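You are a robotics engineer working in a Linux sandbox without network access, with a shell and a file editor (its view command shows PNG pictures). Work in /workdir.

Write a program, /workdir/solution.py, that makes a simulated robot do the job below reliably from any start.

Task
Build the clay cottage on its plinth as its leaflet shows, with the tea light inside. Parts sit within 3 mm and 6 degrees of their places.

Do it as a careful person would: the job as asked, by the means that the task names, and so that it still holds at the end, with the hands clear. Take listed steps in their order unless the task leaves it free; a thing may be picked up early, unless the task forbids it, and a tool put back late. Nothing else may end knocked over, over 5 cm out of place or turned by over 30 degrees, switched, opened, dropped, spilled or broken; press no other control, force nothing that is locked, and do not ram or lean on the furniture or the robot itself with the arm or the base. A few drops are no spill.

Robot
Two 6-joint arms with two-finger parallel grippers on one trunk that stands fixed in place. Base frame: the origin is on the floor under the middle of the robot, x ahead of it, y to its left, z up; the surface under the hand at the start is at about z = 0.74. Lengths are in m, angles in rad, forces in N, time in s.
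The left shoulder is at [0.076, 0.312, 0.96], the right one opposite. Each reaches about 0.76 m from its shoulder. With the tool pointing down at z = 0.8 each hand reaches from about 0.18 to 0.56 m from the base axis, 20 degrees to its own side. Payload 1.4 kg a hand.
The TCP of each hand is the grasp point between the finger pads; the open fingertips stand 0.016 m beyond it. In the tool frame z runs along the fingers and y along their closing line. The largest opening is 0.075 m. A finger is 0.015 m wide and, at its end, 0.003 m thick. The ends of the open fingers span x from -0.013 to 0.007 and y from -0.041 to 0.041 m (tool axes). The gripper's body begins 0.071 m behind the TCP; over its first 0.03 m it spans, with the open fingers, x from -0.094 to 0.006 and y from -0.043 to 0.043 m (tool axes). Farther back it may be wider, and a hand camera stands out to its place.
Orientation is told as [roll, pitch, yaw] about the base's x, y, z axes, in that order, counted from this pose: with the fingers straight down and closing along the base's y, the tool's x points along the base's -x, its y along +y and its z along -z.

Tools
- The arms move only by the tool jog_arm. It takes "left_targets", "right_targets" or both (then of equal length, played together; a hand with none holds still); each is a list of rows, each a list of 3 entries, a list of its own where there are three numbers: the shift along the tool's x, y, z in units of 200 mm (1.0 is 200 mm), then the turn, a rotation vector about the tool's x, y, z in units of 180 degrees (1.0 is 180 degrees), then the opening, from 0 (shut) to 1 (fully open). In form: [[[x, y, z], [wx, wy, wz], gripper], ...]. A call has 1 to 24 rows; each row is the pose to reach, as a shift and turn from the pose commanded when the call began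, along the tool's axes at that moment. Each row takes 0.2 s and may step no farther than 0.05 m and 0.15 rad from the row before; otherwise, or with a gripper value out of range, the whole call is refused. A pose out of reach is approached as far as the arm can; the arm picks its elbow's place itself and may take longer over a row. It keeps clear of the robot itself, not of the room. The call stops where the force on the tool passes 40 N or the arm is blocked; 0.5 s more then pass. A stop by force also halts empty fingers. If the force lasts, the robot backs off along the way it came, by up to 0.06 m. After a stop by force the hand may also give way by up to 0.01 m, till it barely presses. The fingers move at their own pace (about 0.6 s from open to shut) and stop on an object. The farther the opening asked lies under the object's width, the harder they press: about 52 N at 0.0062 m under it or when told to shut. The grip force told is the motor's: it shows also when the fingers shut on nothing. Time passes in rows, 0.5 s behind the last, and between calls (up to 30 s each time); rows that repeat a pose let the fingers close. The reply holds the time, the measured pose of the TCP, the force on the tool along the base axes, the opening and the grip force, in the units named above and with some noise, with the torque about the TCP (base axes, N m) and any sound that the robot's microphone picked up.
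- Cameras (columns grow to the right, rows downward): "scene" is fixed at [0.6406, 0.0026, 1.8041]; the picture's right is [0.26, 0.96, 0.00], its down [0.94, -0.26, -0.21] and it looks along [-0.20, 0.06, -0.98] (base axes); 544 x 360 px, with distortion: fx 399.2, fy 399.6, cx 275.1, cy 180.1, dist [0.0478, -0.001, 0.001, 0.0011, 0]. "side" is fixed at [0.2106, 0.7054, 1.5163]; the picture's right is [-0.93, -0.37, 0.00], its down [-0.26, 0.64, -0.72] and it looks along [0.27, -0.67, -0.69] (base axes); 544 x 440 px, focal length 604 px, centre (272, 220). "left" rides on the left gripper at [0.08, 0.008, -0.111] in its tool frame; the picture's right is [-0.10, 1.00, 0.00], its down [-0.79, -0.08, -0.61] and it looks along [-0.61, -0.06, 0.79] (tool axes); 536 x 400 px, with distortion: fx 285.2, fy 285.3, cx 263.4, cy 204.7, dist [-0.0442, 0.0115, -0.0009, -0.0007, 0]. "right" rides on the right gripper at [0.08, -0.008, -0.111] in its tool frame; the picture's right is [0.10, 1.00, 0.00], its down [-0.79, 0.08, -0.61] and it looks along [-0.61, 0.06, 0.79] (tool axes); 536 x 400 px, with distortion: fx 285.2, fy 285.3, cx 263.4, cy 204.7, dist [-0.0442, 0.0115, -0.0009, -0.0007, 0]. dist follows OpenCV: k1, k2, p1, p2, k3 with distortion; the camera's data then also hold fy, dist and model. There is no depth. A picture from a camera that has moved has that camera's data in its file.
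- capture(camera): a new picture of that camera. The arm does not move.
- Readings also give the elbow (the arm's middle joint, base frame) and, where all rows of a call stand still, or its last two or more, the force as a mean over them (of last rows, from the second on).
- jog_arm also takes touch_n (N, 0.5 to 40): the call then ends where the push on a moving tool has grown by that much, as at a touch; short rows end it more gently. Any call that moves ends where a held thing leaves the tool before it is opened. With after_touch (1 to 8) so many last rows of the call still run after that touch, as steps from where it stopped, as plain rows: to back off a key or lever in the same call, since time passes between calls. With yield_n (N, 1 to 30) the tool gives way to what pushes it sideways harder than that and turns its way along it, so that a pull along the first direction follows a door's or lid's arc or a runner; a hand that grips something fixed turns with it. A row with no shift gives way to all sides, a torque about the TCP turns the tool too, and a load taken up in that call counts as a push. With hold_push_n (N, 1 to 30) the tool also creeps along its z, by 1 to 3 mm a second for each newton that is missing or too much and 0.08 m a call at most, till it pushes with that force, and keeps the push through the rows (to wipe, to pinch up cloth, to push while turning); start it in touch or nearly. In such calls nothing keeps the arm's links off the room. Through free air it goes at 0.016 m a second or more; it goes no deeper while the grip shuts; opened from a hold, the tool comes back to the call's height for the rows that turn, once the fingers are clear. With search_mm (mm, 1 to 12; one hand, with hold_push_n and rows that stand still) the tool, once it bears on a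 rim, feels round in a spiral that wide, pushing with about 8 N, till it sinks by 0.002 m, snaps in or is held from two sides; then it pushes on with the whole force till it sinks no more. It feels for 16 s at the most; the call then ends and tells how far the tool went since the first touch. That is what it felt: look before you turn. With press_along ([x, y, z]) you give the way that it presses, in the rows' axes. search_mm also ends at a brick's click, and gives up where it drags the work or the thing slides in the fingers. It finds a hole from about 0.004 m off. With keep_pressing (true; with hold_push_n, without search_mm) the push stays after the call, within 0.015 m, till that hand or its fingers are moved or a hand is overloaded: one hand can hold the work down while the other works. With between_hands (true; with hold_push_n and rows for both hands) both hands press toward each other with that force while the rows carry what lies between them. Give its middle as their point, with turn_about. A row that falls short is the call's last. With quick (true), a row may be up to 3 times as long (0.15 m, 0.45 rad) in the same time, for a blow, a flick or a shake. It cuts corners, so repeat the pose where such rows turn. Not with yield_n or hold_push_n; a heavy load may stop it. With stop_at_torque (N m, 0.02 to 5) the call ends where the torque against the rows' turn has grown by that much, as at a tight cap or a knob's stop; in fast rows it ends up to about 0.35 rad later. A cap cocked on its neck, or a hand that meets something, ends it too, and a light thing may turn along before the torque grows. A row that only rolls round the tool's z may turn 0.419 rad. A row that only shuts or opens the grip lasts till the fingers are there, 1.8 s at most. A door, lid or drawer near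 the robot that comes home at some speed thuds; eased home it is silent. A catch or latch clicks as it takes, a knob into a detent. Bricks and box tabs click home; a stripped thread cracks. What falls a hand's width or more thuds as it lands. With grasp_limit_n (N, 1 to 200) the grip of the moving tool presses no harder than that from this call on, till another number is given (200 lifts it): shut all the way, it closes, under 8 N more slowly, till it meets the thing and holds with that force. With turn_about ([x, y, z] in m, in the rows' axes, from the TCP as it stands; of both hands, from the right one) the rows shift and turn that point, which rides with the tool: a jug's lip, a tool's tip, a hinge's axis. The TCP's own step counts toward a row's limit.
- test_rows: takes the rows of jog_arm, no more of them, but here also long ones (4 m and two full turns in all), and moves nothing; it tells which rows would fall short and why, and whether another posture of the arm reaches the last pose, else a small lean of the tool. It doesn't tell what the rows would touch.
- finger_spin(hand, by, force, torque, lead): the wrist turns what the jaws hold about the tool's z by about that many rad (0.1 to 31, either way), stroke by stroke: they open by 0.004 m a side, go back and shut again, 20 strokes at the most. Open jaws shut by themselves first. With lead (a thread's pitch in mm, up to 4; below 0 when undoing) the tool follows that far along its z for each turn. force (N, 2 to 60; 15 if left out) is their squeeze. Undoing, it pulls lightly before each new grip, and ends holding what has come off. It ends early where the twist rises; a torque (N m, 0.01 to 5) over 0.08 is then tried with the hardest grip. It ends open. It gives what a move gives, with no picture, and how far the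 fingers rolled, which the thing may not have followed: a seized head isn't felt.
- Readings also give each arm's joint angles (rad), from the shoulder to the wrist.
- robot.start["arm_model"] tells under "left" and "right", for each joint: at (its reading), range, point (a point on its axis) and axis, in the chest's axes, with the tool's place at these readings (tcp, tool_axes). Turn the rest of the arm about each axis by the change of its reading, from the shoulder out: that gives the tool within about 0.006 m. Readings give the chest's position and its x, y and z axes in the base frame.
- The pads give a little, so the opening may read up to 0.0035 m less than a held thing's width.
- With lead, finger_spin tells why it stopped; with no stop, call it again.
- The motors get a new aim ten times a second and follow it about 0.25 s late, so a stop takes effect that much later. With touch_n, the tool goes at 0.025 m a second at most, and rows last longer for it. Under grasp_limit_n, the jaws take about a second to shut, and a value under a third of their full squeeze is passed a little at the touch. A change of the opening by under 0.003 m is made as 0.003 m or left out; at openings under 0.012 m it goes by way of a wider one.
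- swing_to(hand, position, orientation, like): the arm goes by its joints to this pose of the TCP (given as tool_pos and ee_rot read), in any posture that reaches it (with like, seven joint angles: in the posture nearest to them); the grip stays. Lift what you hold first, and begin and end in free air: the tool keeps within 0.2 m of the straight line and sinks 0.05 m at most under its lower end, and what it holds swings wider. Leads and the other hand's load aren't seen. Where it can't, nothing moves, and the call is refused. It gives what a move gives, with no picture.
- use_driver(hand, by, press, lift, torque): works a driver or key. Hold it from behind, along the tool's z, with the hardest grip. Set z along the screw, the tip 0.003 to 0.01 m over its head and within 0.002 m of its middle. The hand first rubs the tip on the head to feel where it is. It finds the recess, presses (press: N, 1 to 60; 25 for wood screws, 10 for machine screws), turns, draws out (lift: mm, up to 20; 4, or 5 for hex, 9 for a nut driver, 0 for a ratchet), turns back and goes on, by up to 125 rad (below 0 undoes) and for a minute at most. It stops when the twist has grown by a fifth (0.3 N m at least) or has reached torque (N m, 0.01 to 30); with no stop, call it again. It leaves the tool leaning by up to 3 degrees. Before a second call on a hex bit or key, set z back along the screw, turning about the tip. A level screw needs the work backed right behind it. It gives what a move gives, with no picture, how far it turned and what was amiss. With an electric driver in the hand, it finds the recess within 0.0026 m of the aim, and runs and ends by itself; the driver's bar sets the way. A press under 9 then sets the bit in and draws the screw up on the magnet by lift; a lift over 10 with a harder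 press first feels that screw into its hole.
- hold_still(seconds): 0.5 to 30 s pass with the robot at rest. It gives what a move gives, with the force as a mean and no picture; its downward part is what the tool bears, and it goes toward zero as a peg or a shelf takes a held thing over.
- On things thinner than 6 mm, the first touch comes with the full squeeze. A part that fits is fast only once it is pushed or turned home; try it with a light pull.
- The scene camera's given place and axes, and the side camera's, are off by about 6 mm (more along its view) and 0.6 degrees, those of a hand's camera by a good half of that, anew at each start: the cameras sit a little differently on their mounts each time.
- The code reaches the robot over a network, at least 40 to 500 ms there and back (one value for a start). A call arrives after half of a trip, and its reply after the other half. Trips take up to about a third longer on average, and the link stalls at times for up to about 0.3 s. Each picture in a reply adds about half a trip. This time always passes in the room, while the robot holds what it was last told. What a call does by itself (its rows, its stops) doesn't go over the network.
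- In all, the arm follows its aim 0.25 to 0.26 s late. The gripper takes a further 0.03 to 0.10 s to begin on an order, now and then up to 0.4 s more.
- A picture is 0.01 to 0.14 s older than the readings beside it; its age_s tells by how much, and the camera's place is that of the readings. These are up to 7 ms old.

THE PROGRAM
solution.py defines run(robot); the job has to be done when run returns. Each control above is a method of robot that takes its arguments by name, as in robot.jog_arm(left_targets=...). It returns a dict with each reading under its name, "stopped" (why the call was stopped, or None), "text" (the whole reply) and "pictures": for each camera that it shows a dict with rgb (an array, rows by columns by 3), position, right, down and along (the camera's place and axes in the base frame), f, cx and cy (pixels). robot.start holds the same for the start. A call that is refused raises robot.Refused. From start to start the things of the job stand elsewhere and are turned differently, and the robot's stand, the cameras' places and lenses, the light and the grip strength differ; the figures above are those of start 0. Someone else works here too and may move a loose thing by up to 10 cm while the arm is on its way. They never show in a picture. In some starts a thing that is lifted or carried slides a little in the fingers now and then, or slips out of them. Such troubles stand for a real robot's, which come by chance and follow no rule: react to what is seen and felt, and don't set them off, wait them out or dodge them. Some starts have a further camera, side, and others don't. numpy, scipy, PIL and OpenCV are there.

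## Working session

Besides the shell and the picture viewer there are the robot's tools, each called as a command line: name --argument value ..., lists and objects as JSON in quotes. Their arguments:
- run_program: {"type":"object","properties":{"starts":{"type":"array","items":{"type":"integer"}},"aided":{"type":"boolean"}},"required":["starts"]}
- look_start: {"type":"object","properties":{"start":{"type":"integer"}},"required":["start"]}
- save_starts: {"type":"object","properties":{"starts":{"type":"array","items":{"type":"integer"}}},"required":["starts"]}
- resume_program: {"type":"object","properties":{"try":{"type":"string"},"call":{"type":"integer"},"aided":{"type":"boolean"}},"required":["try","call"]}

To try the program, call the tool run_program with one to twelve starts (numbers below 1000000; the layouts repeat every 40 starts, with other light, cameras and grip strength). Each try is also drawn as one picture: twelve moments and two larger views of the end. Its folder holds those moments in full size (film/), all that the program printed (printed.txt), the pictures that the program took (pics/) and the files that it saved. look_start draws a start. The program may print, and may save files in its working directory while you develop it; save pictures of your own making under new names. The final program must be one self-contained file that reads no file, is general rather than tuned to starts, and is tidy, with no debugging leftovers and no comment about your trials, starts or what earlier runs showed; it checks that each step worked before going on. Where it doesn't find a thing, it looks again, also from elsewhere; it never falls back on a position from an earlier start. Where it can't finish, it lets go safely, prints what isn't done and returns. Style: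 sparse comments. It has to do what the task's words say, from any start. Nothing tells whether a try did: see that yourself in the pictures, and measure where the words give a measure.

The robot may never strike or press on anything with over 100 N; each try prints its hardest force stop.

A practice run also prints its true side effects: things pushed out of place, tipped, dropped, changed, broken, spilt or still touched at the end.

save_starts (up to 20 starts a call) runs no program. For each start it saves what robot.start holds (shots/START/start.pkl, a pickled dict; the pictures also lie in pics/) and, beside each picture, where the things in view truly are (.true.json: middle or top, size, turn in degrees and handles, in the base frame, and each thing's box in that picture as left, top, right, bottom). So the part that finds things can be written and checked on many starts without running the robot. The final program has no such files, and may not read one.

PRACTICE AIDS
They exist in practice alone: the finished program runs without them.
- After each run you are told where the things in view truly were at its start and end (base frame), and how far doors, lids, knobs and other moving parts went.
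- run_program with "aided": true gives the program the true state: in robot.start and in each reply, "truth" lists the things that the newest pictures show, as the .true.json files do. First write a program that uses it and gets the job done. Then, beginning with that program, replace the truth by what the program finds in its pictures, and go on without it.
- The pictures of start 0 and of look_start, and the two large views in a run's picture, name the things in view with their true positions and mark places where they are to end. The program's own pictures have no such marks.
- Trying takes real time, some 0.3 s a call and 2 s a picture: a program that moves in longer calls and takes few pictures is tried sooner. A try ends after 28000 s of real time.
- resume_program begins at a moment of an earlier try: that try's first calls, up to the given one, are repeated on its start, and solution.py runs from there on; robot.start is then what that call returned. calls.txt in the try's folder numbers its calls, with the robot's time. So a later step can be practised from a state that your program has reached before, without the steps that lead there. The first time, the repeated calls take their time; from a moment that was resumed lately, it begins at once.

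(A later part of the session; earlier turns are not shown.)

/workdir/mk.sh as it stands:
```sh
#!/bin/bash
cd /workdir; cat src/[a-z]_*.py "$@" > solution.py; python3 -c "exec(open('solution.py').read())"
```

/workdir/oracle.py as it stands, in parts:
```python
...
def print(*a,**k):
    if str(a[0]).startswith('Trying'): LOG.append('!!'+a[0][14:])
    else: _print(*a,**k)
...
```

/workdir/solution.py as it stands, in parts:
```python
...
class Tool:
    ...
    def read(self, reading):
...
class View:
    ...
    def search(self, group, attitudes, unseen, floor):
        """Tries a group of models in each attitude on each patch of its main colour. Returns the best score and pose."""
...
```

```bash
cd /workdir && ./mk.sh && python3 - <<'E'
import ast,re,collections
s=open('solution.py').read();t=ast.parse(s)
words=collections.Counter(re.findall(r'[A-Za-z_]\w*',s))
defs=set()
for n in ast.walk(t):
    if isinstance(n,(ast.FunctionDef,ast.ClassDef)): defs.add(n.name)
    if isinstance(n,ast.Name) and isinstance(n.ctx,ast.Store): defs.add(n.id)
    if isinstance(n,ast.Attribute) and isinstance(n.ctx,ast.Store): defs.add(n.attr)
    if isinstance(n,(ast.Import,ast.ImportFrom)): defs|={a.asname or a.name for a in n.names}
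print('once:',[d for d in defs if words[d]<2])
for f in ast.walk(t):
    if isinstance(f,ast.FunctionDef):
        loads={n.id for n in ast.walk(f) if isinstance(n,ast.Name) and isinstance(n.ctx,ast.Load)}
        st={n.id for n in ast.walk(f) if isinstance(n,ast.Name) and isinstance(n.ctx,ast.Store)}|{a.arg for a in f.args.args}
        u=st-loads-{'_','self'}
        if u: print(f.name,u)
print(len(s.splitlines()),max(map(len,s.splitlines())),sum(len(l)>150 for l in s.splitlines()))
print([l for l in s.splitlines() if re.search(r'open\(|truth|pickle|print\(|start \d|trial',l)])
E
sed -n 1,30p solution.py; grep -n "^\s*#" solution.py | cut -c1-170
```

```text
once: ['__getitem__', 'run']
2494 159 6
["                print(f'Trying again: {trouble}.')", "        print('Not in place: ' + ', '.join(missing) + '.' if missing else 'The cottage is built.')", "            print(f'Looking again: {trouble}.')"]
"""Builds the tea-light cottage on its plinth, in the order of the leaflet.

Solid models of the kit are matched to the edges in each picture. One Kalman filter holds the
places of all things together with the errors of the arms and cameras. Grasps and paths are
planned on those models, and every part is checked by eye once it has been let go.
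"""
import collections
import contextlib
import copy
import functools
import itertools
import operator
import re

import cv2
import numpy as np
from scipy.linalg import block_diag
from scipy.ndimage import gaussian_filter1d
from scipy.spatial import ConvexHull
from scipy.spatial.transform import Rotation

MM = 1e-3
DEG = np.pi / 180
TABLE = 0.74
FULL_OPENING = 0.075
FAR = 0.04
cheapness = operator.itemgetter(0)


# ---------------------------------------------------------------- poses
30:# ---------------------------------------------------------------- poses
113:# ---------------------------------------------------------------- kinematics
175:# ---------------------------------------------------------------- solids and drawing
438:# ---------------------------------------------------------------- the robot and the kit
521:# The room that the robot keeps free round its beam, its shoulders and its mast.
542:# Where the boards hold their parts.
549:# The leaflet's steps, with each part's possible places on the plinth.
573:# ---------------------------------------------------------------- what is known, and how well
680:    # Per joint: offset, two terms of the angle, sag under load, play under load, play by direction, slack.
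745:# ---------------------------------------------------------------- seeing
747:# Per material: log(red / green) and log(blue / green) against white, and log brightness against the table top.
1151:# ---------------------------------------------------------------- the table
1330:# ---------------------------------------------------------------- moving
1334:# Per joint: the torque per radian that it lags behind its order, and how far friction lets it lag.
1596:# ---------------------------------------------------------------- choosing grasps and viewpoints
1598:# Per kind, in millimetres and degrees: the point between the pads, the closing line's heading,
1599:# the width there, how far the TCP stays behind that point, and a cost for the less sure holds.
1619:# A move sets a part's leading corner off its place by u, v and z, with the part tipped lengthwise and leaning
1620:# crosswise, and pushes it along, across and down. Millimetres, degrees and newtons.
1622:# Where a part may catch: the move to wait in, the stages that lead on, the height and the play that show it is through,
1623:# and a matrix that mirrors and turns the moves.
1647:# A leaning trunk dips into its hole, is drawn against the far side and stood up.
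1654:    # A wall first passes between the gables; at the end it pushes each gable's foot, which sets them upright.
1813:# ---------------------------------------------------------------- the job
1839:    # ------------------------------------------------------------ finding
1908:    # ------------------------------------------------------------ planning
2074:    # ------------------------------------------------------------ handling
2389:    # ------------------------------------------------------------ the whole
```

run_program --starts '[1023,1024,1026,1027,1029,1030,1031,1033,1034,1035,1037,1038]' --aided false

```text
start 1023: the program ran to its end; ended at 1456 s after 773 calls; force stops 0; side effects: none; picture: runs/042_start1023/film.png
truly, at the start (base frame, m): cottage plinth middle [0.402, -0.016, 0.747], turned -6.0 degrees; doorway gable middle [0.558, 0.229, 0.789], turned -91.0 degrees; window gable middle [0.556, 0.124, 0.789], turned -91.0 degrees; side wall middle [0.503, 0.229, 0.773], turned -91.0 degrees; side wall middle [0.501, 0.125, 0.773], turned -91.0 degrees; clay door middle [0.446, 0.126, 0.768], turned -91.0 degrees; clay fence middle [0.448, 0.23, 0.763], turned -91.0 degrees; roof half middle [0.629, 0.058, 0.752], turned -179.0 degrees; roof half middle [0.61, -0.268, 0.752], turned 117.0 degrees; roof ridge middle [0.475, -0.164, 0.756], turned -94.0 degrees; chimney middle [0.472, -0.211, 0.763], turned -94.0 degrees; poplar tree middle [0.47, -0.256, 0.78], turned -94.0 degrees; round tree middle [0.467, -0.301, 0.766], turned -94.0 degrees; battery tea light middle [0.342, 0.143, 0.758], turned 149.0 degrees; clock movement middle [0.392, -0.511, 0.774], turned -98.0 degrees; sunflower dial middle [0.539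, -0.465, 0.749], turned -80.0 degrees
truly, at the end (base frame, m): cottage plinth middle [0.402, -0.016, 0.747], turned -6.0 degrees; doorway gable middle [0.4, -0.037, 0.789], turned -6.0 degrees; window gable middle [0.407, 0.029, 0.789], turned -6.0 degrees; side wall middle [0.37, 0.001, 0.773], turned -96.0 degrees; side wall middle [0.437, -0.007, 0.773], turned -96.0 degrees; clay door middle [0.382, -0.053, 0.768], turned 83.0 degrees; clay fence middle [0.464, -0.06, 0.763], turned -6.0 degrees; roof half middle [0.433, -0.005, 0.822], turned -6.0 degrees; roof half middle [0.375, -0.001, 0.822], turned 174.0 degrees; roof ridge middle [0.403, -0.003, 0.836], turned -6.0 degrees; chimney middle [0.403, -0.003, 0.855], turned -146.0 degrees; poplar tree middle [0.327, 0.026, 0.782], turned -46.0 degrees; round tree middle [0.484, 0.002, 0.768], turned -26.0 degrees; battery tea light middle [0.403, -0.004, 0.767], turned 123.0 degrees; clock movement middle [0.392, -0.511, 0.774], turned -98.0 degrees; clock case middle [0.499, -0.68, 0.755], turned -90.0 degrees
Trying again: the roof is not where it was.
The cottage is built.

start 1024: the program ran to its end; ended at 341 s after 134 calls; force stops 0; side effects: none; picture: runs/042_start1024/film.png
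truly, at the start (base frame, m): cottage plinth middle [0.326, 0.074, 0.747], turned -145.0 degrees; doorway gable middle [0.401, 0.369, 0.789], turned -85.0 degrees; window gable middle [0.411, 0.265, 0.789], turned -85.0 degrees; side wall middle [0.347, 0.364, 0.773], turned -85.0 degrees; side wall middle [0.356, 0.26, 0.773], turned -85.0 degrees; clay door middle [0.301, 0.255, 0.768], turned -85.0 degrees; clay fence middle [0.292, 0.359, 0.763], turned -85.0 degrees; roof half middle [0.502, -0.086, 0.752], turned -172.0 degrees; roof half middle [0.544, -0.251, 0.752], turned -87.0 degrees; roof ridge middle [0.335, -0.12, 0.756], turned -100.0 degrees; chimney middle [0.327, -0.167, 0.763], turned -100.0 degrees; poplar tree middle [0.319, -0.211, 0.78], turned -100.0 degrees; round tree middle [0.312, -0.255, 0.766], turned -100.0 degrees; battery tea light middle [0.527, 0.041, 0.758], turned -81.0 degrees; slotted board middle [0.351, 0.312, 0.747], turned -85.0 degrees; peg board middle [0.323, -0.186, 0.747], turned -100.0 degrees
truly, at the end (base frame, m): cottage plinth middle [0.326, 0.074, 0.747], turned -145.0 degrees; doorway gable middle [0.401, 0.369, 0.789], turned -85.0 degrees; window gable middle [0.411, 0.265, 0.789], turned -85.0 degrees; side wall middle [0.347, 0.364, 0.773], turned -85.0 degrees; side wall middle [0.356, 0.26, 0.773], turned -85.0 degrees; clay door middle [0.301, 0.255, 0.768], turned -85.0 degrees; clay fence middle [0.292, 0.359, 0.763], turned -85.0 degrees; roof half middle [0.502, -0.086, 0.752], turned -172.0 degrees; roof half middle [0.544, -0.251, 0.752], turned -87.0 degrees; roof ridge middle [0.335, -0.12, 0.756], turned -100.0 degrees; chimney middle [0.327, -0.167, 0.763], turned -100.0 degrees;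 poplar tree middle [0.319, -0.211, 0.78], turned -100.0 degrees; round tree middle [0.312, -0.255, 0.766], turned -100.0 degrees; battery tea light middle [0.527, 0.041, 0.758], turned -81.0 degrees; clock movement middle [0.292, -0.461, 0.774], turned -98.0 degrees; clock case middle [0.399, -0.63, 0.755], turned -90.0 degrees
Looking again: the plinth is nowhere to be seen.
Looking again: the plinth is nowhere to be seen.
Looking again: the slotted board is nowhere to be seen.
Looking again: the plinth is nowhere to be seen.
Looking again: the plinth is nowhere to be seen.
Not in place: tea light, doorway gable, window gable, wall 1, wall 2, fence, door, roof 1, roof 2, ridge, chimney, poplar, round tree.

start 1026: the program ran to its end; ended at 1124 s after 673 calls; force stops 0; side effects: none; picture: runs/042_start1026/film.png
truly, at the start (base frame, m): cottage plinth middle [0.432, 0.02, 0.747], turned 85.0 degrees; doorway gable middle [0.53, 0.326, 0.789], turned -81.0 degrees; window gable middle [0.547, 0.223, 0.789], turned -81.0 degrees; side wall middle [0.476, 0.317, 0.773], turned -81.0 degrees; side wall middle [0.493, 0.215, 0.773], turned -81.0 degrees; clay door middle [0.438, 0.206, 0.768], turned -81.0 degrees; clay fence middle [0.422, 0.308, 0.763], turned -81.0 degrees; roof half middle [0.631, -0.261, 0.752], turned -31.0 degrees; roof half middle [0.307, -0.178, 0.752], turned -168.0 degrees; roof ridge middle [0.413, -0.153, 0.756], turned -86.0 degrees; chimney middle [0.416, -0.2, 0.763], turned -86.0 degrees; poplar tree middle [0.419, -0.245, 0.78], turned -86.0 degrees; round tree middle [0.422, -0.29, 0.766], turned -86.0 degrees; battery tea light middle [0.345, 0.253, 0.758], turned 15.0 degrees; peg board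 middle [0.418, -0.22, 0.747], turned -86.0 degrees; slotted board middle [0.484, 0.266, 0.747], turned -81.0 degrees
truly, at the end (base frame, m): cottage plinth middle [0.432, 0.021, 0.747], turned 85.0 degrees; doorway gable middle [0.453, 0.02, 0.789], turned -95.0 degrees; window gable middle [0.387, 0.026, 0.789], turned -95.0 degrees; side wall middle [0.417, -0.011, 0.773], turned -5.0 degrees; side wall middle [0.423, 0.057, 0.773], turned -5.0 degrees; clay door middle [0.47, 0.002, 0.768], turned -6.0 degrees; clay fence middle [0.476, 0.084, 0.763], turned -95.0 degrees; roof half middle [0.422, 0.052, 0.822], turned 85.0 degrees; roof half middle [0.417, -0.006, 0.822], turned -95.0 degrees; roof ridge middle [0.42, 0.022, 0.836], turned -95.0 degrees; chimney middle [0.42, 0.022, 0.855], turned -154.0 degrees; poplar tree middle [0.391, -0.055, 0.782], turned 105.0 degrees; round tree middle [0.413, 0.104, 0.768], turned -55.0 degrees; battery tea light middle [0.42, 0.023, 0.767], turned 39.0 degrees; clock movement middle [0.392, -0.511, 0.774], turned -98.0 degrees; clock case middle [0.499, -0.68, 0.755], turned -90.0 degrees
The cottage is built.

start 1027: the program ran to its end; ended at 1415 s after 830 calls; force stops 0; side effects: none; picture: runs/042_start1027/film.png
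truly, at the start (base frame, m): cottage plinth middle [0.488, 0.061, 0.747], turned -85.0 degrees; doorway gable middle [0.573, 0.357, 0.789], turned -93.0 degrees; window gable middle [0.568, 0.252, 0.789], turned -93.0 degrees; side wall middle [0.518, 0.359, 0.773], turned -93.0 degrees; side wall middle [0.513, 0.255, 0.773], turned -93.0 degrees; clay door middle [0.458, 0.257, 0.768], turned -93.0 degrees; clay fence middle [0.463, 0.361, 0.763], turned -93.0 degrees; roof half middle [0.562, -0.134, 0.752], turned -82.0 degrees; roof half middle [0.662, -0.231, 0.752], turned -136.0 degrees; roof ridge middle [0.425, -0.122, 0.756], turned -95.0 degrees; chimney middle [0.421, -0.169, 0.763], turned -95.0 degrees; poplar tree middle [0.417, -0.214, 0.78], turned -95.0 degrees; round tree middle [0.413, -0.259, 0.766], turned -95.0 degrees; battery tea light middle [0.337, 0.085, 0.758], turned -109.0 degrees; clock movement middle [0.392, -0.461, 0.774], turned -98.0 degrees; slotted board middle [0.515, 0.307, 0.747], turned -93.0 degrees
truly, at the end (base frame, m): cottage plinth middle [0.366, 0.042, 0.747], turned -67.0 degrees; doorway gable middle [0.347, 0.033, 0.789], turned 113.0 degrees; window gable middle [0.407, 0.06, 0.789], turned 113.0 degrees; side wall middle [0.391, 0.016, 0.773], turned -156.0 degrees; side wall middle [0.363, 0.077, 0.773], turned 23.0 degrees; clay door middle [0.323, 0.041, 0.768], turned 23.0 degrees; clay fence middle [0.357, -0.034, 0.763], turned -66.0 degrees; roof half middle [0.388, 0.019, 0.822], turned -66.0 degrees; roof half middle [0.365, 0.073, 0.822], turned 114.0 degrees; roof ridge middle [0.377, 0.045, 0.836], turned -67.0 degrees; chimney middle [0.376, 0.045, 0.855], turned -166.0 degrees; poplar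 tree middle [0.366, 0.128, 0.782], turned 33.0 degrees; round tree middle [0.422, -0.022, 0.768], turned -66.0 degrees; battery tea light middle [0.377, 0.046, 0.767], turned 63.0 degrees; clock movement middle [0.392, -0.461, 0.774], turned -98.0 degrees; clock case middle [0.499, -0.63, 0.755], turned -90.0 degrees
The cottage is built.

start 1029: the program ran to its end; ended at 1335 s after 802 calls; force stops 0; side effects: none; picture: runs/042_start1029/film.png
truly, at the start (base frame, m): cottage plinth middle [0.541, -0.015, 0.747], turned 7.0 degrees; doorway gable middle [0.611, 0.333, 0.789], turned -89.0 degrees; window gable middle [0.613, 0.229, 0.789], turned -89.0 degrees; side wall middle [0.556, 0.332, 0.773], turned -89.0 degrees; side wall middle [0.559, 0.228, 0.773], turned -89.0 degrees; clay door middle [0.504, 0.227, 0.768], turned -89.0 degrees; clay fence middle [0.501, 0.331, 0.763], turned -89.0 degrees; roof half middle [0.585, -0.237, 0.752], turned -108.0 degrees; roof half middle [0.348, 0.064, 0.752], turned -91.0 degrees; roof ridge middle [0.386, -0.156, 0.756], turned -105.0 degrees; chimney middle [0.374, -0.202, 0.763], turned -105.0 degrees; poplar tree middle [0.362, -0.245, 0.78], turned -105.0 degrees; round tree middle [0.351, -0.289, 0.766], turned -105.0 degrees; battery tea light middle [0.463, 0.112, 0.758], turned 174.0 degrees; peg board middle [0.369, -0.221, 0.747], turned -105.0 degrees; slotted board middle [0.557, 0.28, 0.747], turned -89.0 degrees
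truly, at the end (base frame, m): cottage plinth middle [0.399, 0.002, 0.747], turned -30.0 degrees; doorway gable middle [0.389, -0.016, 0.789], turned -30.0 degrees; window gable middle [0.422, 0.041, 0.789], turned -30.0 degrees; side wall middle [0.435, -0.005, 0.773], turned 60.0 degrees; side wall middle [0.376, 0.03, 0.773], turned -120.0 degrees; clay door middle [0.366, -0.024, 0.768], turned 60.0 degrees; clay fence middle [0.438, -0.064, 0.763], turned 150.0 degrees; roof half middle [0.432, -0.001, 0.822], turned -30.0 degrees; roof half middle [0.381, 0.028, 0.822], turned 150.0 degrees; roof ridge middle [0.406, 0.013, 0.836], turned -30.0 degrees; chimney middle [0.406, 0.014, 0.855], turned -170.0 degrees; poplar tree middle [0.347, 0.072, 0.782], turned -70.0 degrees; round tree middle [0.483, -0.014, 0.768], turned -50.0 degrees; battery tea light middle [0.406, 0.012, 0.767], turned 84.0 degrees; clock movement middle [0.392, -0.511, 0.774], turned -98.0 degrees; clock case middle [0.499, -0.68, 0.755], turned -90.0 degrees
The cottage is built.

start 1030: the program ran to its end; ended at 1316 s after 655 calls; force stops 0; side effects: none; picture: runs/042_start1030/film.png
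truly, at the start (base frame, m): cottage plinth middle [0.469, 0.064, 0.747], turned 82.0 degrees; doorway gable middle [0.508, 0.375, 0.789], turned -79.0 degrees; window gable middle [0.527, 0.272, 0.789], turned -79.0 degrees; side wall middle [0.454, 0.364, 0.773], turned -79.0 degrees; side wall middle [0.473, 0.262, 0.773], turned -79.0 degrees; clay door middle [0.419, 0.252, 0.768], turned -79.0 degrees; clay fence middle [0.4, 0.354, 0.763], turned -79.0 degrees; roof half middle [0.296, 0.015, 0.752], turned 29.0 degrees; roof half middle [0.457, -0.23, 0.752], turned -97.0 degrees; roof ridge middle [0.322, -0.116, 0.756], turned -90.0 degrees; chimney middle [0.322, -0.163, 0.763], turned -90.0 degrees; poplar tree middle [0.322, -0.208, 0.78], turned -90.0 degrees; round tree middle [0.322, -0.253, 0.766], turned -90.0 degrees; battery tea light middle [0.308, 0.111, 0.758], turned -1.0 degrees; peg board middle [0.322, -0.183, 0.747], turned -90.0 degrees; slotted board middle [0.463, 0.313, 0.747], turned -79.0 degrees
truly, at the end (base frame, m): cottage plinth middle [0.468, 0.065, 0.747], turned 82.0 degrees; doorway gable middle [0.489, 0.062, 0.789], turned -98.0 degrees; window gable middle [0.424, 0.072, 0.789], turned -98.0 degrees; side wall middle [0.452, 0.033, 0.773], turned -8.0 degrees; side wall middle [0.461, 0.1, 0.773], turned -8.0 degrees; clay door middle [0.505, 0.043, 0.768], turned -8.0 degrees; clay fence middle [0.515, 0.125, 0.763], turned -99.0 degrees; roof half middle [0.461, 0.096, 0.822], turned 82.0 degrees; roof half middle [0.454, 0.038, 0.822], turned -98.0 degrees; roof ridge middle [0.456, 0.067, 0.836], turned -98.0 degrees; chimney middle [0.457, 0.067, 0.855], turned -139.0 degrees; poplar tree middle [0.424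, -0.009, 0.782], turned 122.0 degrees; round tree middle [0.453, 0.148, 0.768], turned -117.0 degrees; battery tea light middle [0.457, 0.067, 0.767], turned -40.0 degrees; clock movement middle [0.292, -0.461, 0.774], turned -98.0 degrees; clock case middle [0.399, -0.63, 0.755], turned -90.0 degrees
The cottage is built.

start 1031: the program ran to its end; ended at 1814 s after 784 calls; force stops 0; side effects: none; picture: runs/042_start1031/film.png
truly, at the start (base frame, m): cottage plinth middle [0.391, 0.089, 0.747], turned -166.0 degrees; doorway gable middle [0.42, 0.363, 0.789], turned -88.0 degrees; window gable middle [0.423, 0.259, 0.789], turned -88.0 degrees; side wall middle [0.365, 0.361, 0.773], turned -88.0 degrees; side wall middle [0.368, 0.257, 0.773], turned -88.0 degrees; clay door middle [0.313, 0.256, 0.768], turned -88.0 degrees; clay fence middle [0.31, 0.36, 0.763], turned -88.0 degrees; roof half middle [0.52, -0.162, 0.752], turned 22.0 degrees; roof half middle [0.67, -0.165, 0.752], turned -115.0 degrees; roof ridge middle [0.341, -0.112, 0.756], turned -101.0 degrees; chimney middle [0.333, -0.158, 0.763], turned -101.0 degrees; poplar tree middle [0.324, -0.202, 0.78], turned -101.0 degrees; round tree middle [0.316, -0.247, 0.766], turned -101.0 degrees; battery tea light middle [0.216, -0.111, 0.758], turned 94.0 degrees; slotted board middle [0.366, 0.309, 0.747], turned -88.0 degrees; peg board middle [0.329, -0.178, 0.747], turned -101.0 degrees
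truly, at the end (base frame, m): cottage plinth middle [0.396, 0.057, 0.747], turned 144.0 degrees; doorway gable middle [0.408, 0.074, 0.789], turned 144.0 degrees; window gable middle [0.369, 0.021, 0.789], turned -36.0 degrees; side wall middle [0.361, 0.068, 0.773], turned -126.0 degrees; side wall middle [0.415, 0.028, 0.773], turned 54.0 degrees; clay door middle [0.432, 0.08, 0.768], turned 54.0 degrees; clay fence middle [0.364, 0.127, 0.763], turned 144.0 degrees; roof half middle [0.365, 0.064, 0.822], turned 144.0 degrees; roof half middle [0.412, 0.03, 0.822], turned -36.0 degrees; roof ridge middle [0.388, 0.049, 0.836], turned 144.0 degrees; chimney middle [0.388, 0.048, 0.855], turned 124.0 degrees; poplar tree middle [0.441, -0.017, 0.782], turned 105.0 degrees; round tree middle [0.315, 0.082, 0.768], turned 124.0 degrees; battery tea light middle [0.388, 0.048, 0.767], turned -22.0 degrees; clock movement middle [0.292, -0.461, 0.774], turned -98.0 degrees; clock case middle [0.399, -0.63, 0.755], turned -90.0 degrees
Trying again: the tea light is not where it was.
Trying again: the tea light is not where it was.
Trying again: the tea light is not where it was.
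The cottage is built.

start 1033: the program ran to its end; ended at 1463 s after 826 calls; force stops 0; side effects: none; picture: runs/042_start1033/film.png
truly, at the start (base frame, m): cottage plinth middle [0.51, 0.02, 0.747], turned -88.0 degrees; doorway gable middle [0.598, 0.304, 0.789], turned -100.0 degrees; window gable middle [0.58, 0.201, 0.789], turned -100.0 degrees; side wall middle [0.543, 0.313, 0.773], turned -100.0 degrees; side wall middle [0.526, 0.21, 0.773], turned -100.0 degrees; clay door middle [0.472, 0.219, 0.768], turned -100.0 degrees; clay fence middle [0.489, 0.322, 0.763], turned -100.0 degrees; roof half middle [0.385, 0.007, 0.752], turned -171.0 degrees; roof half middle [0.625, -0.31, 0.752], turned -91.0 degrees; roof ridge middle [0.4, -0.153, 0.756], turned -100.0 degrees; chimney middle [0.392, -0.199, 0.763], turned -100.0 degrees; poplar tree middle [0.384, -0.243, 0.78], turned -100.0 degrees; round tree middle [0.377, -0.287, 0.766], turned -100.0 degrees; battery tea light middle [0.328, 0.164, 0.758], turned -146.0 degrees; peg board middle [0.389, -0.219, 0.747], turned -100.0 degrees; slotted board middle [0.535, 0.261, 0.747], turned -100.0 degrees
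truly, at the end (base frame, m): cottage plinth middle [0.448, 0.034, 0.747], turned -67.0 degrees; doorway gable middle [0.429, 0.025, 0.789], turned 113.0 degrees; window gable middle [0.49, 0.051, 0.789], turned -67.0 degrees; side wall middle [0.447, 0.07, 0.773], turned -157.0 degrees; side wall middle [0.472, 0.006, 0.773], turned 23.0 degrees; clay door middle [0.406, 0.033, 0.768], turned -157.0 degrees; clay fence middle [0.439, -0.042, 0.763], turned 114.0 degrees; roof half middle [0.448, 0.065, 0.822], turned 113.0 degrees; roof half middle [0.472, 0.012, 0.822], turned -67.0 degrees; roof ridge middle [0.458, 0.038, 0.836], turned -67.0 degrees; chimney middle [0.458, 0.038, 0.855], turned -166.0 degrees; poplar tree middle [0.448, 0.12, 0.782], turned -127.0 degrees; round tree middle [0.505, -0.03, 0.768], turned -67.0 degrees; battery tea light middle [0.46, 0.038, 0.767], turned -54.0 degrees; clock movement middle [0.392, -0.511, 0.774], turned -98.0 degrees; clock case middle [0.499, -0.68, 0.755], turned -90.0 degrees
Trying again: the roof is not where it was.
The cottage is built.

start 1034: the program ran to its end; ended at 1270 s after 730 calls; force stops 0; side effects: none; picture: runs/042_start1034/film.png
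truly, at the start (base frame, m): cottage plinth middle [0.42, -0.034, 0.747], turned -147.0 degrees; doorway gable middle [0.511, 0.276, 0.789], turned -86.0 degrees; window gable middle [0.519, 0.172, 0.789], turned -86.0 degrees; side wall middle [0.456, 0.271, 0.773], turned -86.0 degrees; side wall middle [0.464, 0.167, 0.773], turned -86.0 degrees; clay door middle [0.409, 0.163, 0.768], turned -86.0 degrees; clay fence middle [0.401, 0.267, 0.763], turned -86.0 degrees; roof half middle [0.514, -0.239, 0.752], turned -71.0 degrees; roof half middle [0.62, -0.258, 0.752], turned 24.0 degrees; roof ridge middle [0.345, -0.22, 0.756], turned -72.0 degrees; chimney middle [0.36, -0.264, 0.763], turned -72.0 degrees; poplar tree middle [0.374, -0.307, 0.78], turned -72.0 degrees; round tree middle [0.388, -0.35, 0.766], turned -72.0 degrees; battery tea light middle [0.286, 0.131, 0.758], turned 7.0 degrees; peg board middle [0.366, -0.283, 0.747], turned -72.0 degrees; slotted board middle [0.46, 0.219, 0.747], turned -86.0 degrees
truly, at the end (base frame, m): cottage plinth middle [0.413, -0.022, 0.747], turned 161.0 degrees; doorway gable middle [0.419, -0.002, 0.789], turned 161.0 degrees; window gable middle [0.398, -0.064, 0.789], turned -19.0 degrees; side wall middle [0.441, -0.044, 0.773], turned -109.0 degrees; side wall middle [0.376, -0.021, 0.773], turned -109.0 degrees; clay door middle [0.441, 0.011, 0.768], turned 71.0 degrees; clay fence middle [0.363, 0.036, 0.763], turned -20.0 degrees; roof half middle [0.381, -0.024, 0.822], turned 161.0 degrees; roof half middle [0.436, -0.042, 0.822], turned -19.0 degrees; roof ridge middle [0.408, -0.033, 0.836], turned -19.0 degrees; chimney middle [0.408, -0.032, 0.855], turned -139.0 degrees; poplar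 tree middle [0.477, -0.08, 0.782], turned -179.0 degrees; round tree middle [0.328, -0.021, 0.768], turned 161.0 degrees; battery tea light middle [0.409, -0.032, 0.767], turned 169.0 degrees; clock movement middle [0.342, -0.561, 0.774], turned -98.0 degrees; sunflower dial middle [0.489, -0.515, 0.749], turned -80.0 degrees
The cottage is built.

start 1035: the program ran to its end; ended at 1641 s after 996 calls; force stops 0; side effects: none; picture: runs/042_start1035/film.png
truly, at the start (base frame, m): cottage plinth middle [0.46, 0.038, 0.747], turned 15.0 degrees; doorway gable middle [0.638, 0.326, 0.789], turned -84.0 degrees; window gable middle [0.649, 0.222, 0.789], turned -84.0 degrees; side wall middle [0.583, 0.32, 0.773], turned -84.0 degrees; side wall middle [0.594, 0.217, 0.773], turned -84.0 degrees; clay door middle [0.54, 0.211, 0.768], turned -84.0 degrees; clay fence middle [0.528, 0.314, 0.763], turned -84.0 degrees; roof half middle [0.653, -0.066, 0.752], turned 15.0 degrees; roof half middle [0.635, -0.186, 0.752], turned 169.0 degrees; roof ridge middle [0.417, -0.172, 0.756], turned -80.0 degrees; chimney middle [0.425, -0.218, 0.763], turned -80.0 degrees; poplar tree middle [0.433, -0.263, 0.78], turned -80.0 degrees; round tree middle [0.441, -0.307, 0.766], turned -80.0 degrees; battery tea light middle [0.405, 0.172, 0.758], turned -74.0 degrees; peg board middle [0.429, -0.238, 0.747], turned -80.0 degrees; slotted board middle [0.589, 0.268, 0.747], turned -84.0 degrees
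truly, at the end (base frame, m): cottage plinth middle [0.41, -0.023, 0.747], turned -29.0 degrees; doorway gable middle [0.4, -0.042, 0.789], turned -29.0 degrees; window gable middle [0.432, 0.017, 0.789], turned -29.0 degrees; side wall middle [0.447, -0.028, 0.773], turned -119.0 degrees; side wall middle [0.387, 0.004, 0.773], turned -119.0 degrees; clay door middle [0.378, -0.05, 0.768], turned -118.0 degrees; clay fence middle [0.451, -0.088, 0.763], turned -29.0 degrees; roof half middle [0.442, -0.026, 0.822], turned -29.0 degrees; roof half middle [0.391, 0.002, 0.822], turned 152.0 degrees; roof ridge middle [0.417, -0.01, 0.836], turned -28.0 degrees; chimney middle [0.417, -0.01, 0.855], turned -149.0 degrees; poplar tree middle [0.357, 0.045, 0.782], turned -29.0 degrees; round tree middle [0.494, -0.038, 0.768], turned -29.0 degrees; battery tea light middle [0.417, -0.013, 0.767], turned 116.0 degrees; clock movement middle [0.442, -0.511, 0.774], turned -98.0 degrees; clock case middle [0.549, -0.68, 0.755], turned -90.0 degrees
The cottage is built.

start 1037: the program ran to its end; ended at 1211 s after 711 calls; force stops 0; side effects: none; picture: runs/042_start1037/film.png
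truly, at the start (base frame, m): cottage plinth middle [0.44, -0.04, 0.747], turned -92.0 degrees; doorway gable middle [0.438, 0.256, 0.789], turned -93.0 degrees; window gable middle [0.434, 0.151, 0.789], turned -93.0 degrees; side wall middle [0.383, 0.258, 0.773], turned -93.0 degrees; side wall middle [0.379, 0.154, 0.773], turned -93.0 degrees; clay door middle [0.324, 0.157, 0.768], turned -93.0 degrees; clay fence middle [0.329, 0.261, 0.763], turned -93.0 degrees; roof half middle [0.577, 0.08, 0.752], turned 156.0 degrees; roof half middle [0.652, -0.28, 0.752], turned 2.0 degrees; roof ridge middle [0.377, -0.225, 0.756], turned -106.0 degrees; chimney middle [0.364, -0.27, 0.763], turned -106.0 degrees; poplar tree middle [0.351, -0.313, 0.78], turned -106.0 degrees; round tree middle [0.338, -0.356, 0.766], turned -106.0 degrees; battery tea light middle [0.3, 0.052, 0.758], turned 88.0 degrees; peg board middle [0.358, -0.289, 0.747], turned -106.0 degrees; slotted board middle [0.381, 0.206, 0.747], turned -93.0 degrees
truly, at the end (base frame, m): cottage plinth middle [0.439, -0.04, 0.747], turned -91.0 degrees; doorway gable middle [0.418, -0.04, 0.789], turned 89.0 degrees; window gable middle [0.484, -0.042, 0.789], turned -91.0 degrees; side wall middle [0.45, -0.075, 0.773], turned -1.0 degrees; side wall middle [0.451, -0.007, 0.773], turned -1.0 degrees; clay door middle [0.4, -0.023, 0.768], turned 178.0 degrees; clay fence middle [0.4, -0.106, 0.763], turned 89.0 degrees; roof half middle [0.452, -0.012, 0.822], turned 88.0 degrees; roof half middle [0.451, -0.07, 0.822], turned -92.0 degrees; roof ridge middle [0.45, -0.04, 0.836], turned -92.0 degrees; chimney middle [0.45, -0.04, 0.855], turned -171.0 degrees; poplar tree middle [0.475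, 0.038, 0.782], turned 9.0 degrees; round tree middle [0.464, -0.122, 0.768], turned -71.0 degrees; battery tea light middle [0.451, -0.041, 0.767], turned 16.0 degrees; clock movement middle [0.342, -0.561, 0.774], turned -98.0 degrees; sunflower dial middle [0.489, -0.515, 0.749], turned -80.0 degrees
The cottage is built.

start 1038: the program ran to its end; ended at 1498 s after 731 calls; force stops 0; side effects: none; picture: runs/042_start1038/film.png
truly, at the start (base frame, m): cottage plinth middle [0.367, 0.064, 0.747], turned 83.0 degrees; doorway gable middle [0.474, 0.376, 0.789], turned -77.0 degrees; window gable middle [0.498, 0.274, 0.789], turned -77.0 degrees; side wall middle [0.421, 0.363, 0.773], turned -77.0 degrees; side wall middle [0.444, 0.262, 0.773], turned -77.0 degrees; clay door middle [0.391, 0.249, 0.768], turned -77.0 degrees; clay fence middle [0.367, 0.35, 0.763], turned -77.0 degrees; roof half middle [0.559, -0.204, 0.752], turned 107.0 degrees; roof half middle [0.442, -0.173, 0.752], turned 177.0 degrees; roof ridge middle [0.309, -0.119, 0.756], turned -89.0 degrees; chimney middle [0.309, -0.166, 0.763], turned -89.0 degrees; poplar tree middle [0.31, -0.211, 0.78], turned -89.0 degrees; round tree middle [0.31, -0.256, 0.766], turned -89.0 degrees; battery tea light middle [0.234, 0.114, 0.758], turned 120.0 degrees; slotted board middle [0.433, 0.312, 0.747], turned -77.0 degrees; peg board middle [0.31, -0.186, 0.747], turned -89.0 degrees
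truly, at the end (base frame, m): cottage plinth middle [0.367, 0.065, 0.747], turned 84.0 degrees; doorway gable middle [0.388, 0.063, 0.789], turned 84.0 degrees; window gable middle [0.323, 0.07, 0.789], turned -96.0 degrees; side wall middle [0.359, 0.1, 0.773], turned -7.0 degrees; side wall middle [0.351, 0.033, 0.773], turned -6.0 degrees; clay door middle [0.405, 0.044, 0.768], turned 173.0 degrees; clay fence middle [0.412, 0.127, 0.763], turned -96.0 degrees; roof half middle [0.359, 0.096, 0.822], turned 84.0 degrees; roof half middle [0.352, 0.037, 0.822], turned -96.0 degrees; roof ridge middle [0.355, 0.066, 0.836], turned -97.0 degrees; chimney middle [0.355, 0.066, 0.855], turned -157.0 degrees; poplar tree middle [0.324, -0.011, 0.782], turned 124.0 degrees; round tree middle [0.35, 0.147, 0.768], turned -97.0 degrees; battery tea light middle [0.356, 0.067, 0.767], turned 4.0 degrees; clock movement middle [0.292, -0.461, 0.774], turned -98.0 degrees; clock case middle [0.399, -0.63, 0.755], turned -90.0 degrees
The cottage is built.
```

```bash
cd /workdir; ls; ls runs/042_start1024 runs/042_start1024/pics; cat runs/042_start1024/printed.txt
```

```text
bundle.py
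calib0.py
chain.py
chain2.py
chain3.py
chk.py
cmp.py
creep.py
dev0.py
dev1.py
dev2.py
dev_live.py
ed.py
errs.py
exp
exp_arms.py
exp_body.py
exp_ctl.py
exp_fetch.py
exp_ins.py
exp_j4.py
exp_tree.py
faces.py
fit2.py
fitgrip.py
fitkin.py
fitpart.py
fitpl.py
fitsb.py
ins.py
kitpar.py
lay.py
lg.py
lock.py
mk.sh
mont.py
o1.txt
o2.txt
old
oracle.py
pics
plfit.pkl
pv.py
replay.py
roofs.py
runs
rv.py
sbfit.pkl
shots
solution.py
src
src_old1
src_old10
src_old11
src_old12
src_old13
src_old14
src_old2
src_old3
src_old4
src_old5
src_old6
src_old7
src_old8
src_old9
start0
step.py
summ.py
t.py
t2.py
tr.py
trees.py
v
yaws.py
runs/042_start1024:
calls.txt
film
film.png
pics
printed.txt
solution.py

runs/042_start1024/pics:
000_left.json
000_left.png
000_right.json
000_right.png
000_scene.json
000_scene.png
000_side.json
000_side.png
005_scene.json
005_scene.png
006_scene.json
006_scene.png
010_left.json
010_left.png
013_left.json
013_left.png
015_right.json
015_right.png
018_left.json
018_left.png
020_left.json
020_left.png
023_right.json
023_right.png
029_scene.json
029_scene.png
030_scene.json
030_scene.png
034_right.json
034_right.png
037_left.json
037_left.png
039_right.json
039_right.png
042_left.json
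042_left.png
044_left.json
044_left.png
047_right.json
047_right.png
054_scene.json
054_scene.png
055_scene.json
055_scene.png
059_right.json
059_right.png
061_left.json
061_left.png
064_right.json
064_right.png
066_left.json
066_left.png
069_left.json
069_left.png
071_right.json
071_right.png
075_right.json
075_right.png
080_left.json
080_left.png
083_left.json
083_left.png
085_left.json
085_left.png
092_right.json
092_right.png
094_right.json
094_right.png
096_right.json
096_right.png
100_scene.json
100_scene.png
103_left.json
103_left.png
106_left.json
106_left.png
108_right.json
108_right.png
113_right.json
113_right.png
116_left.json
116_left.png
118_right.json
118_right.png
124_scene.json
124_scene.png
125_scene.json
125_scene.png
127_left.json
127_left.png
129_left.json
129_left.png
132_right.json
132_right.png
134_left.json
134_left.png
136_left.json
136_left.png
139_right.json
139_right.png
144_scene.json
144_scene.png
145_scene.json
145_scene.png
148_right.json
148_right.png
150_left.json
150_left.png
153_right.json
153_right.png
155_left.json
155_left.png
157_left.json
157_left.png
159_right.json
159_right.png
Looking again: the plinth is nowhere to be seen.
Looking again: the plinth is nowhere to be seen.
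Looking again: the slotted board is nowhere to be seen.
Looking again: the plinth is nowhere to be seen.
Looking again: the plinth is nowhere to be seen.
Not in place: tea light, doorway gable, window gable, wall 1, wall 2, fence, door, roof 1, roof 2, ridge, chimney, poplar, round tree.
```

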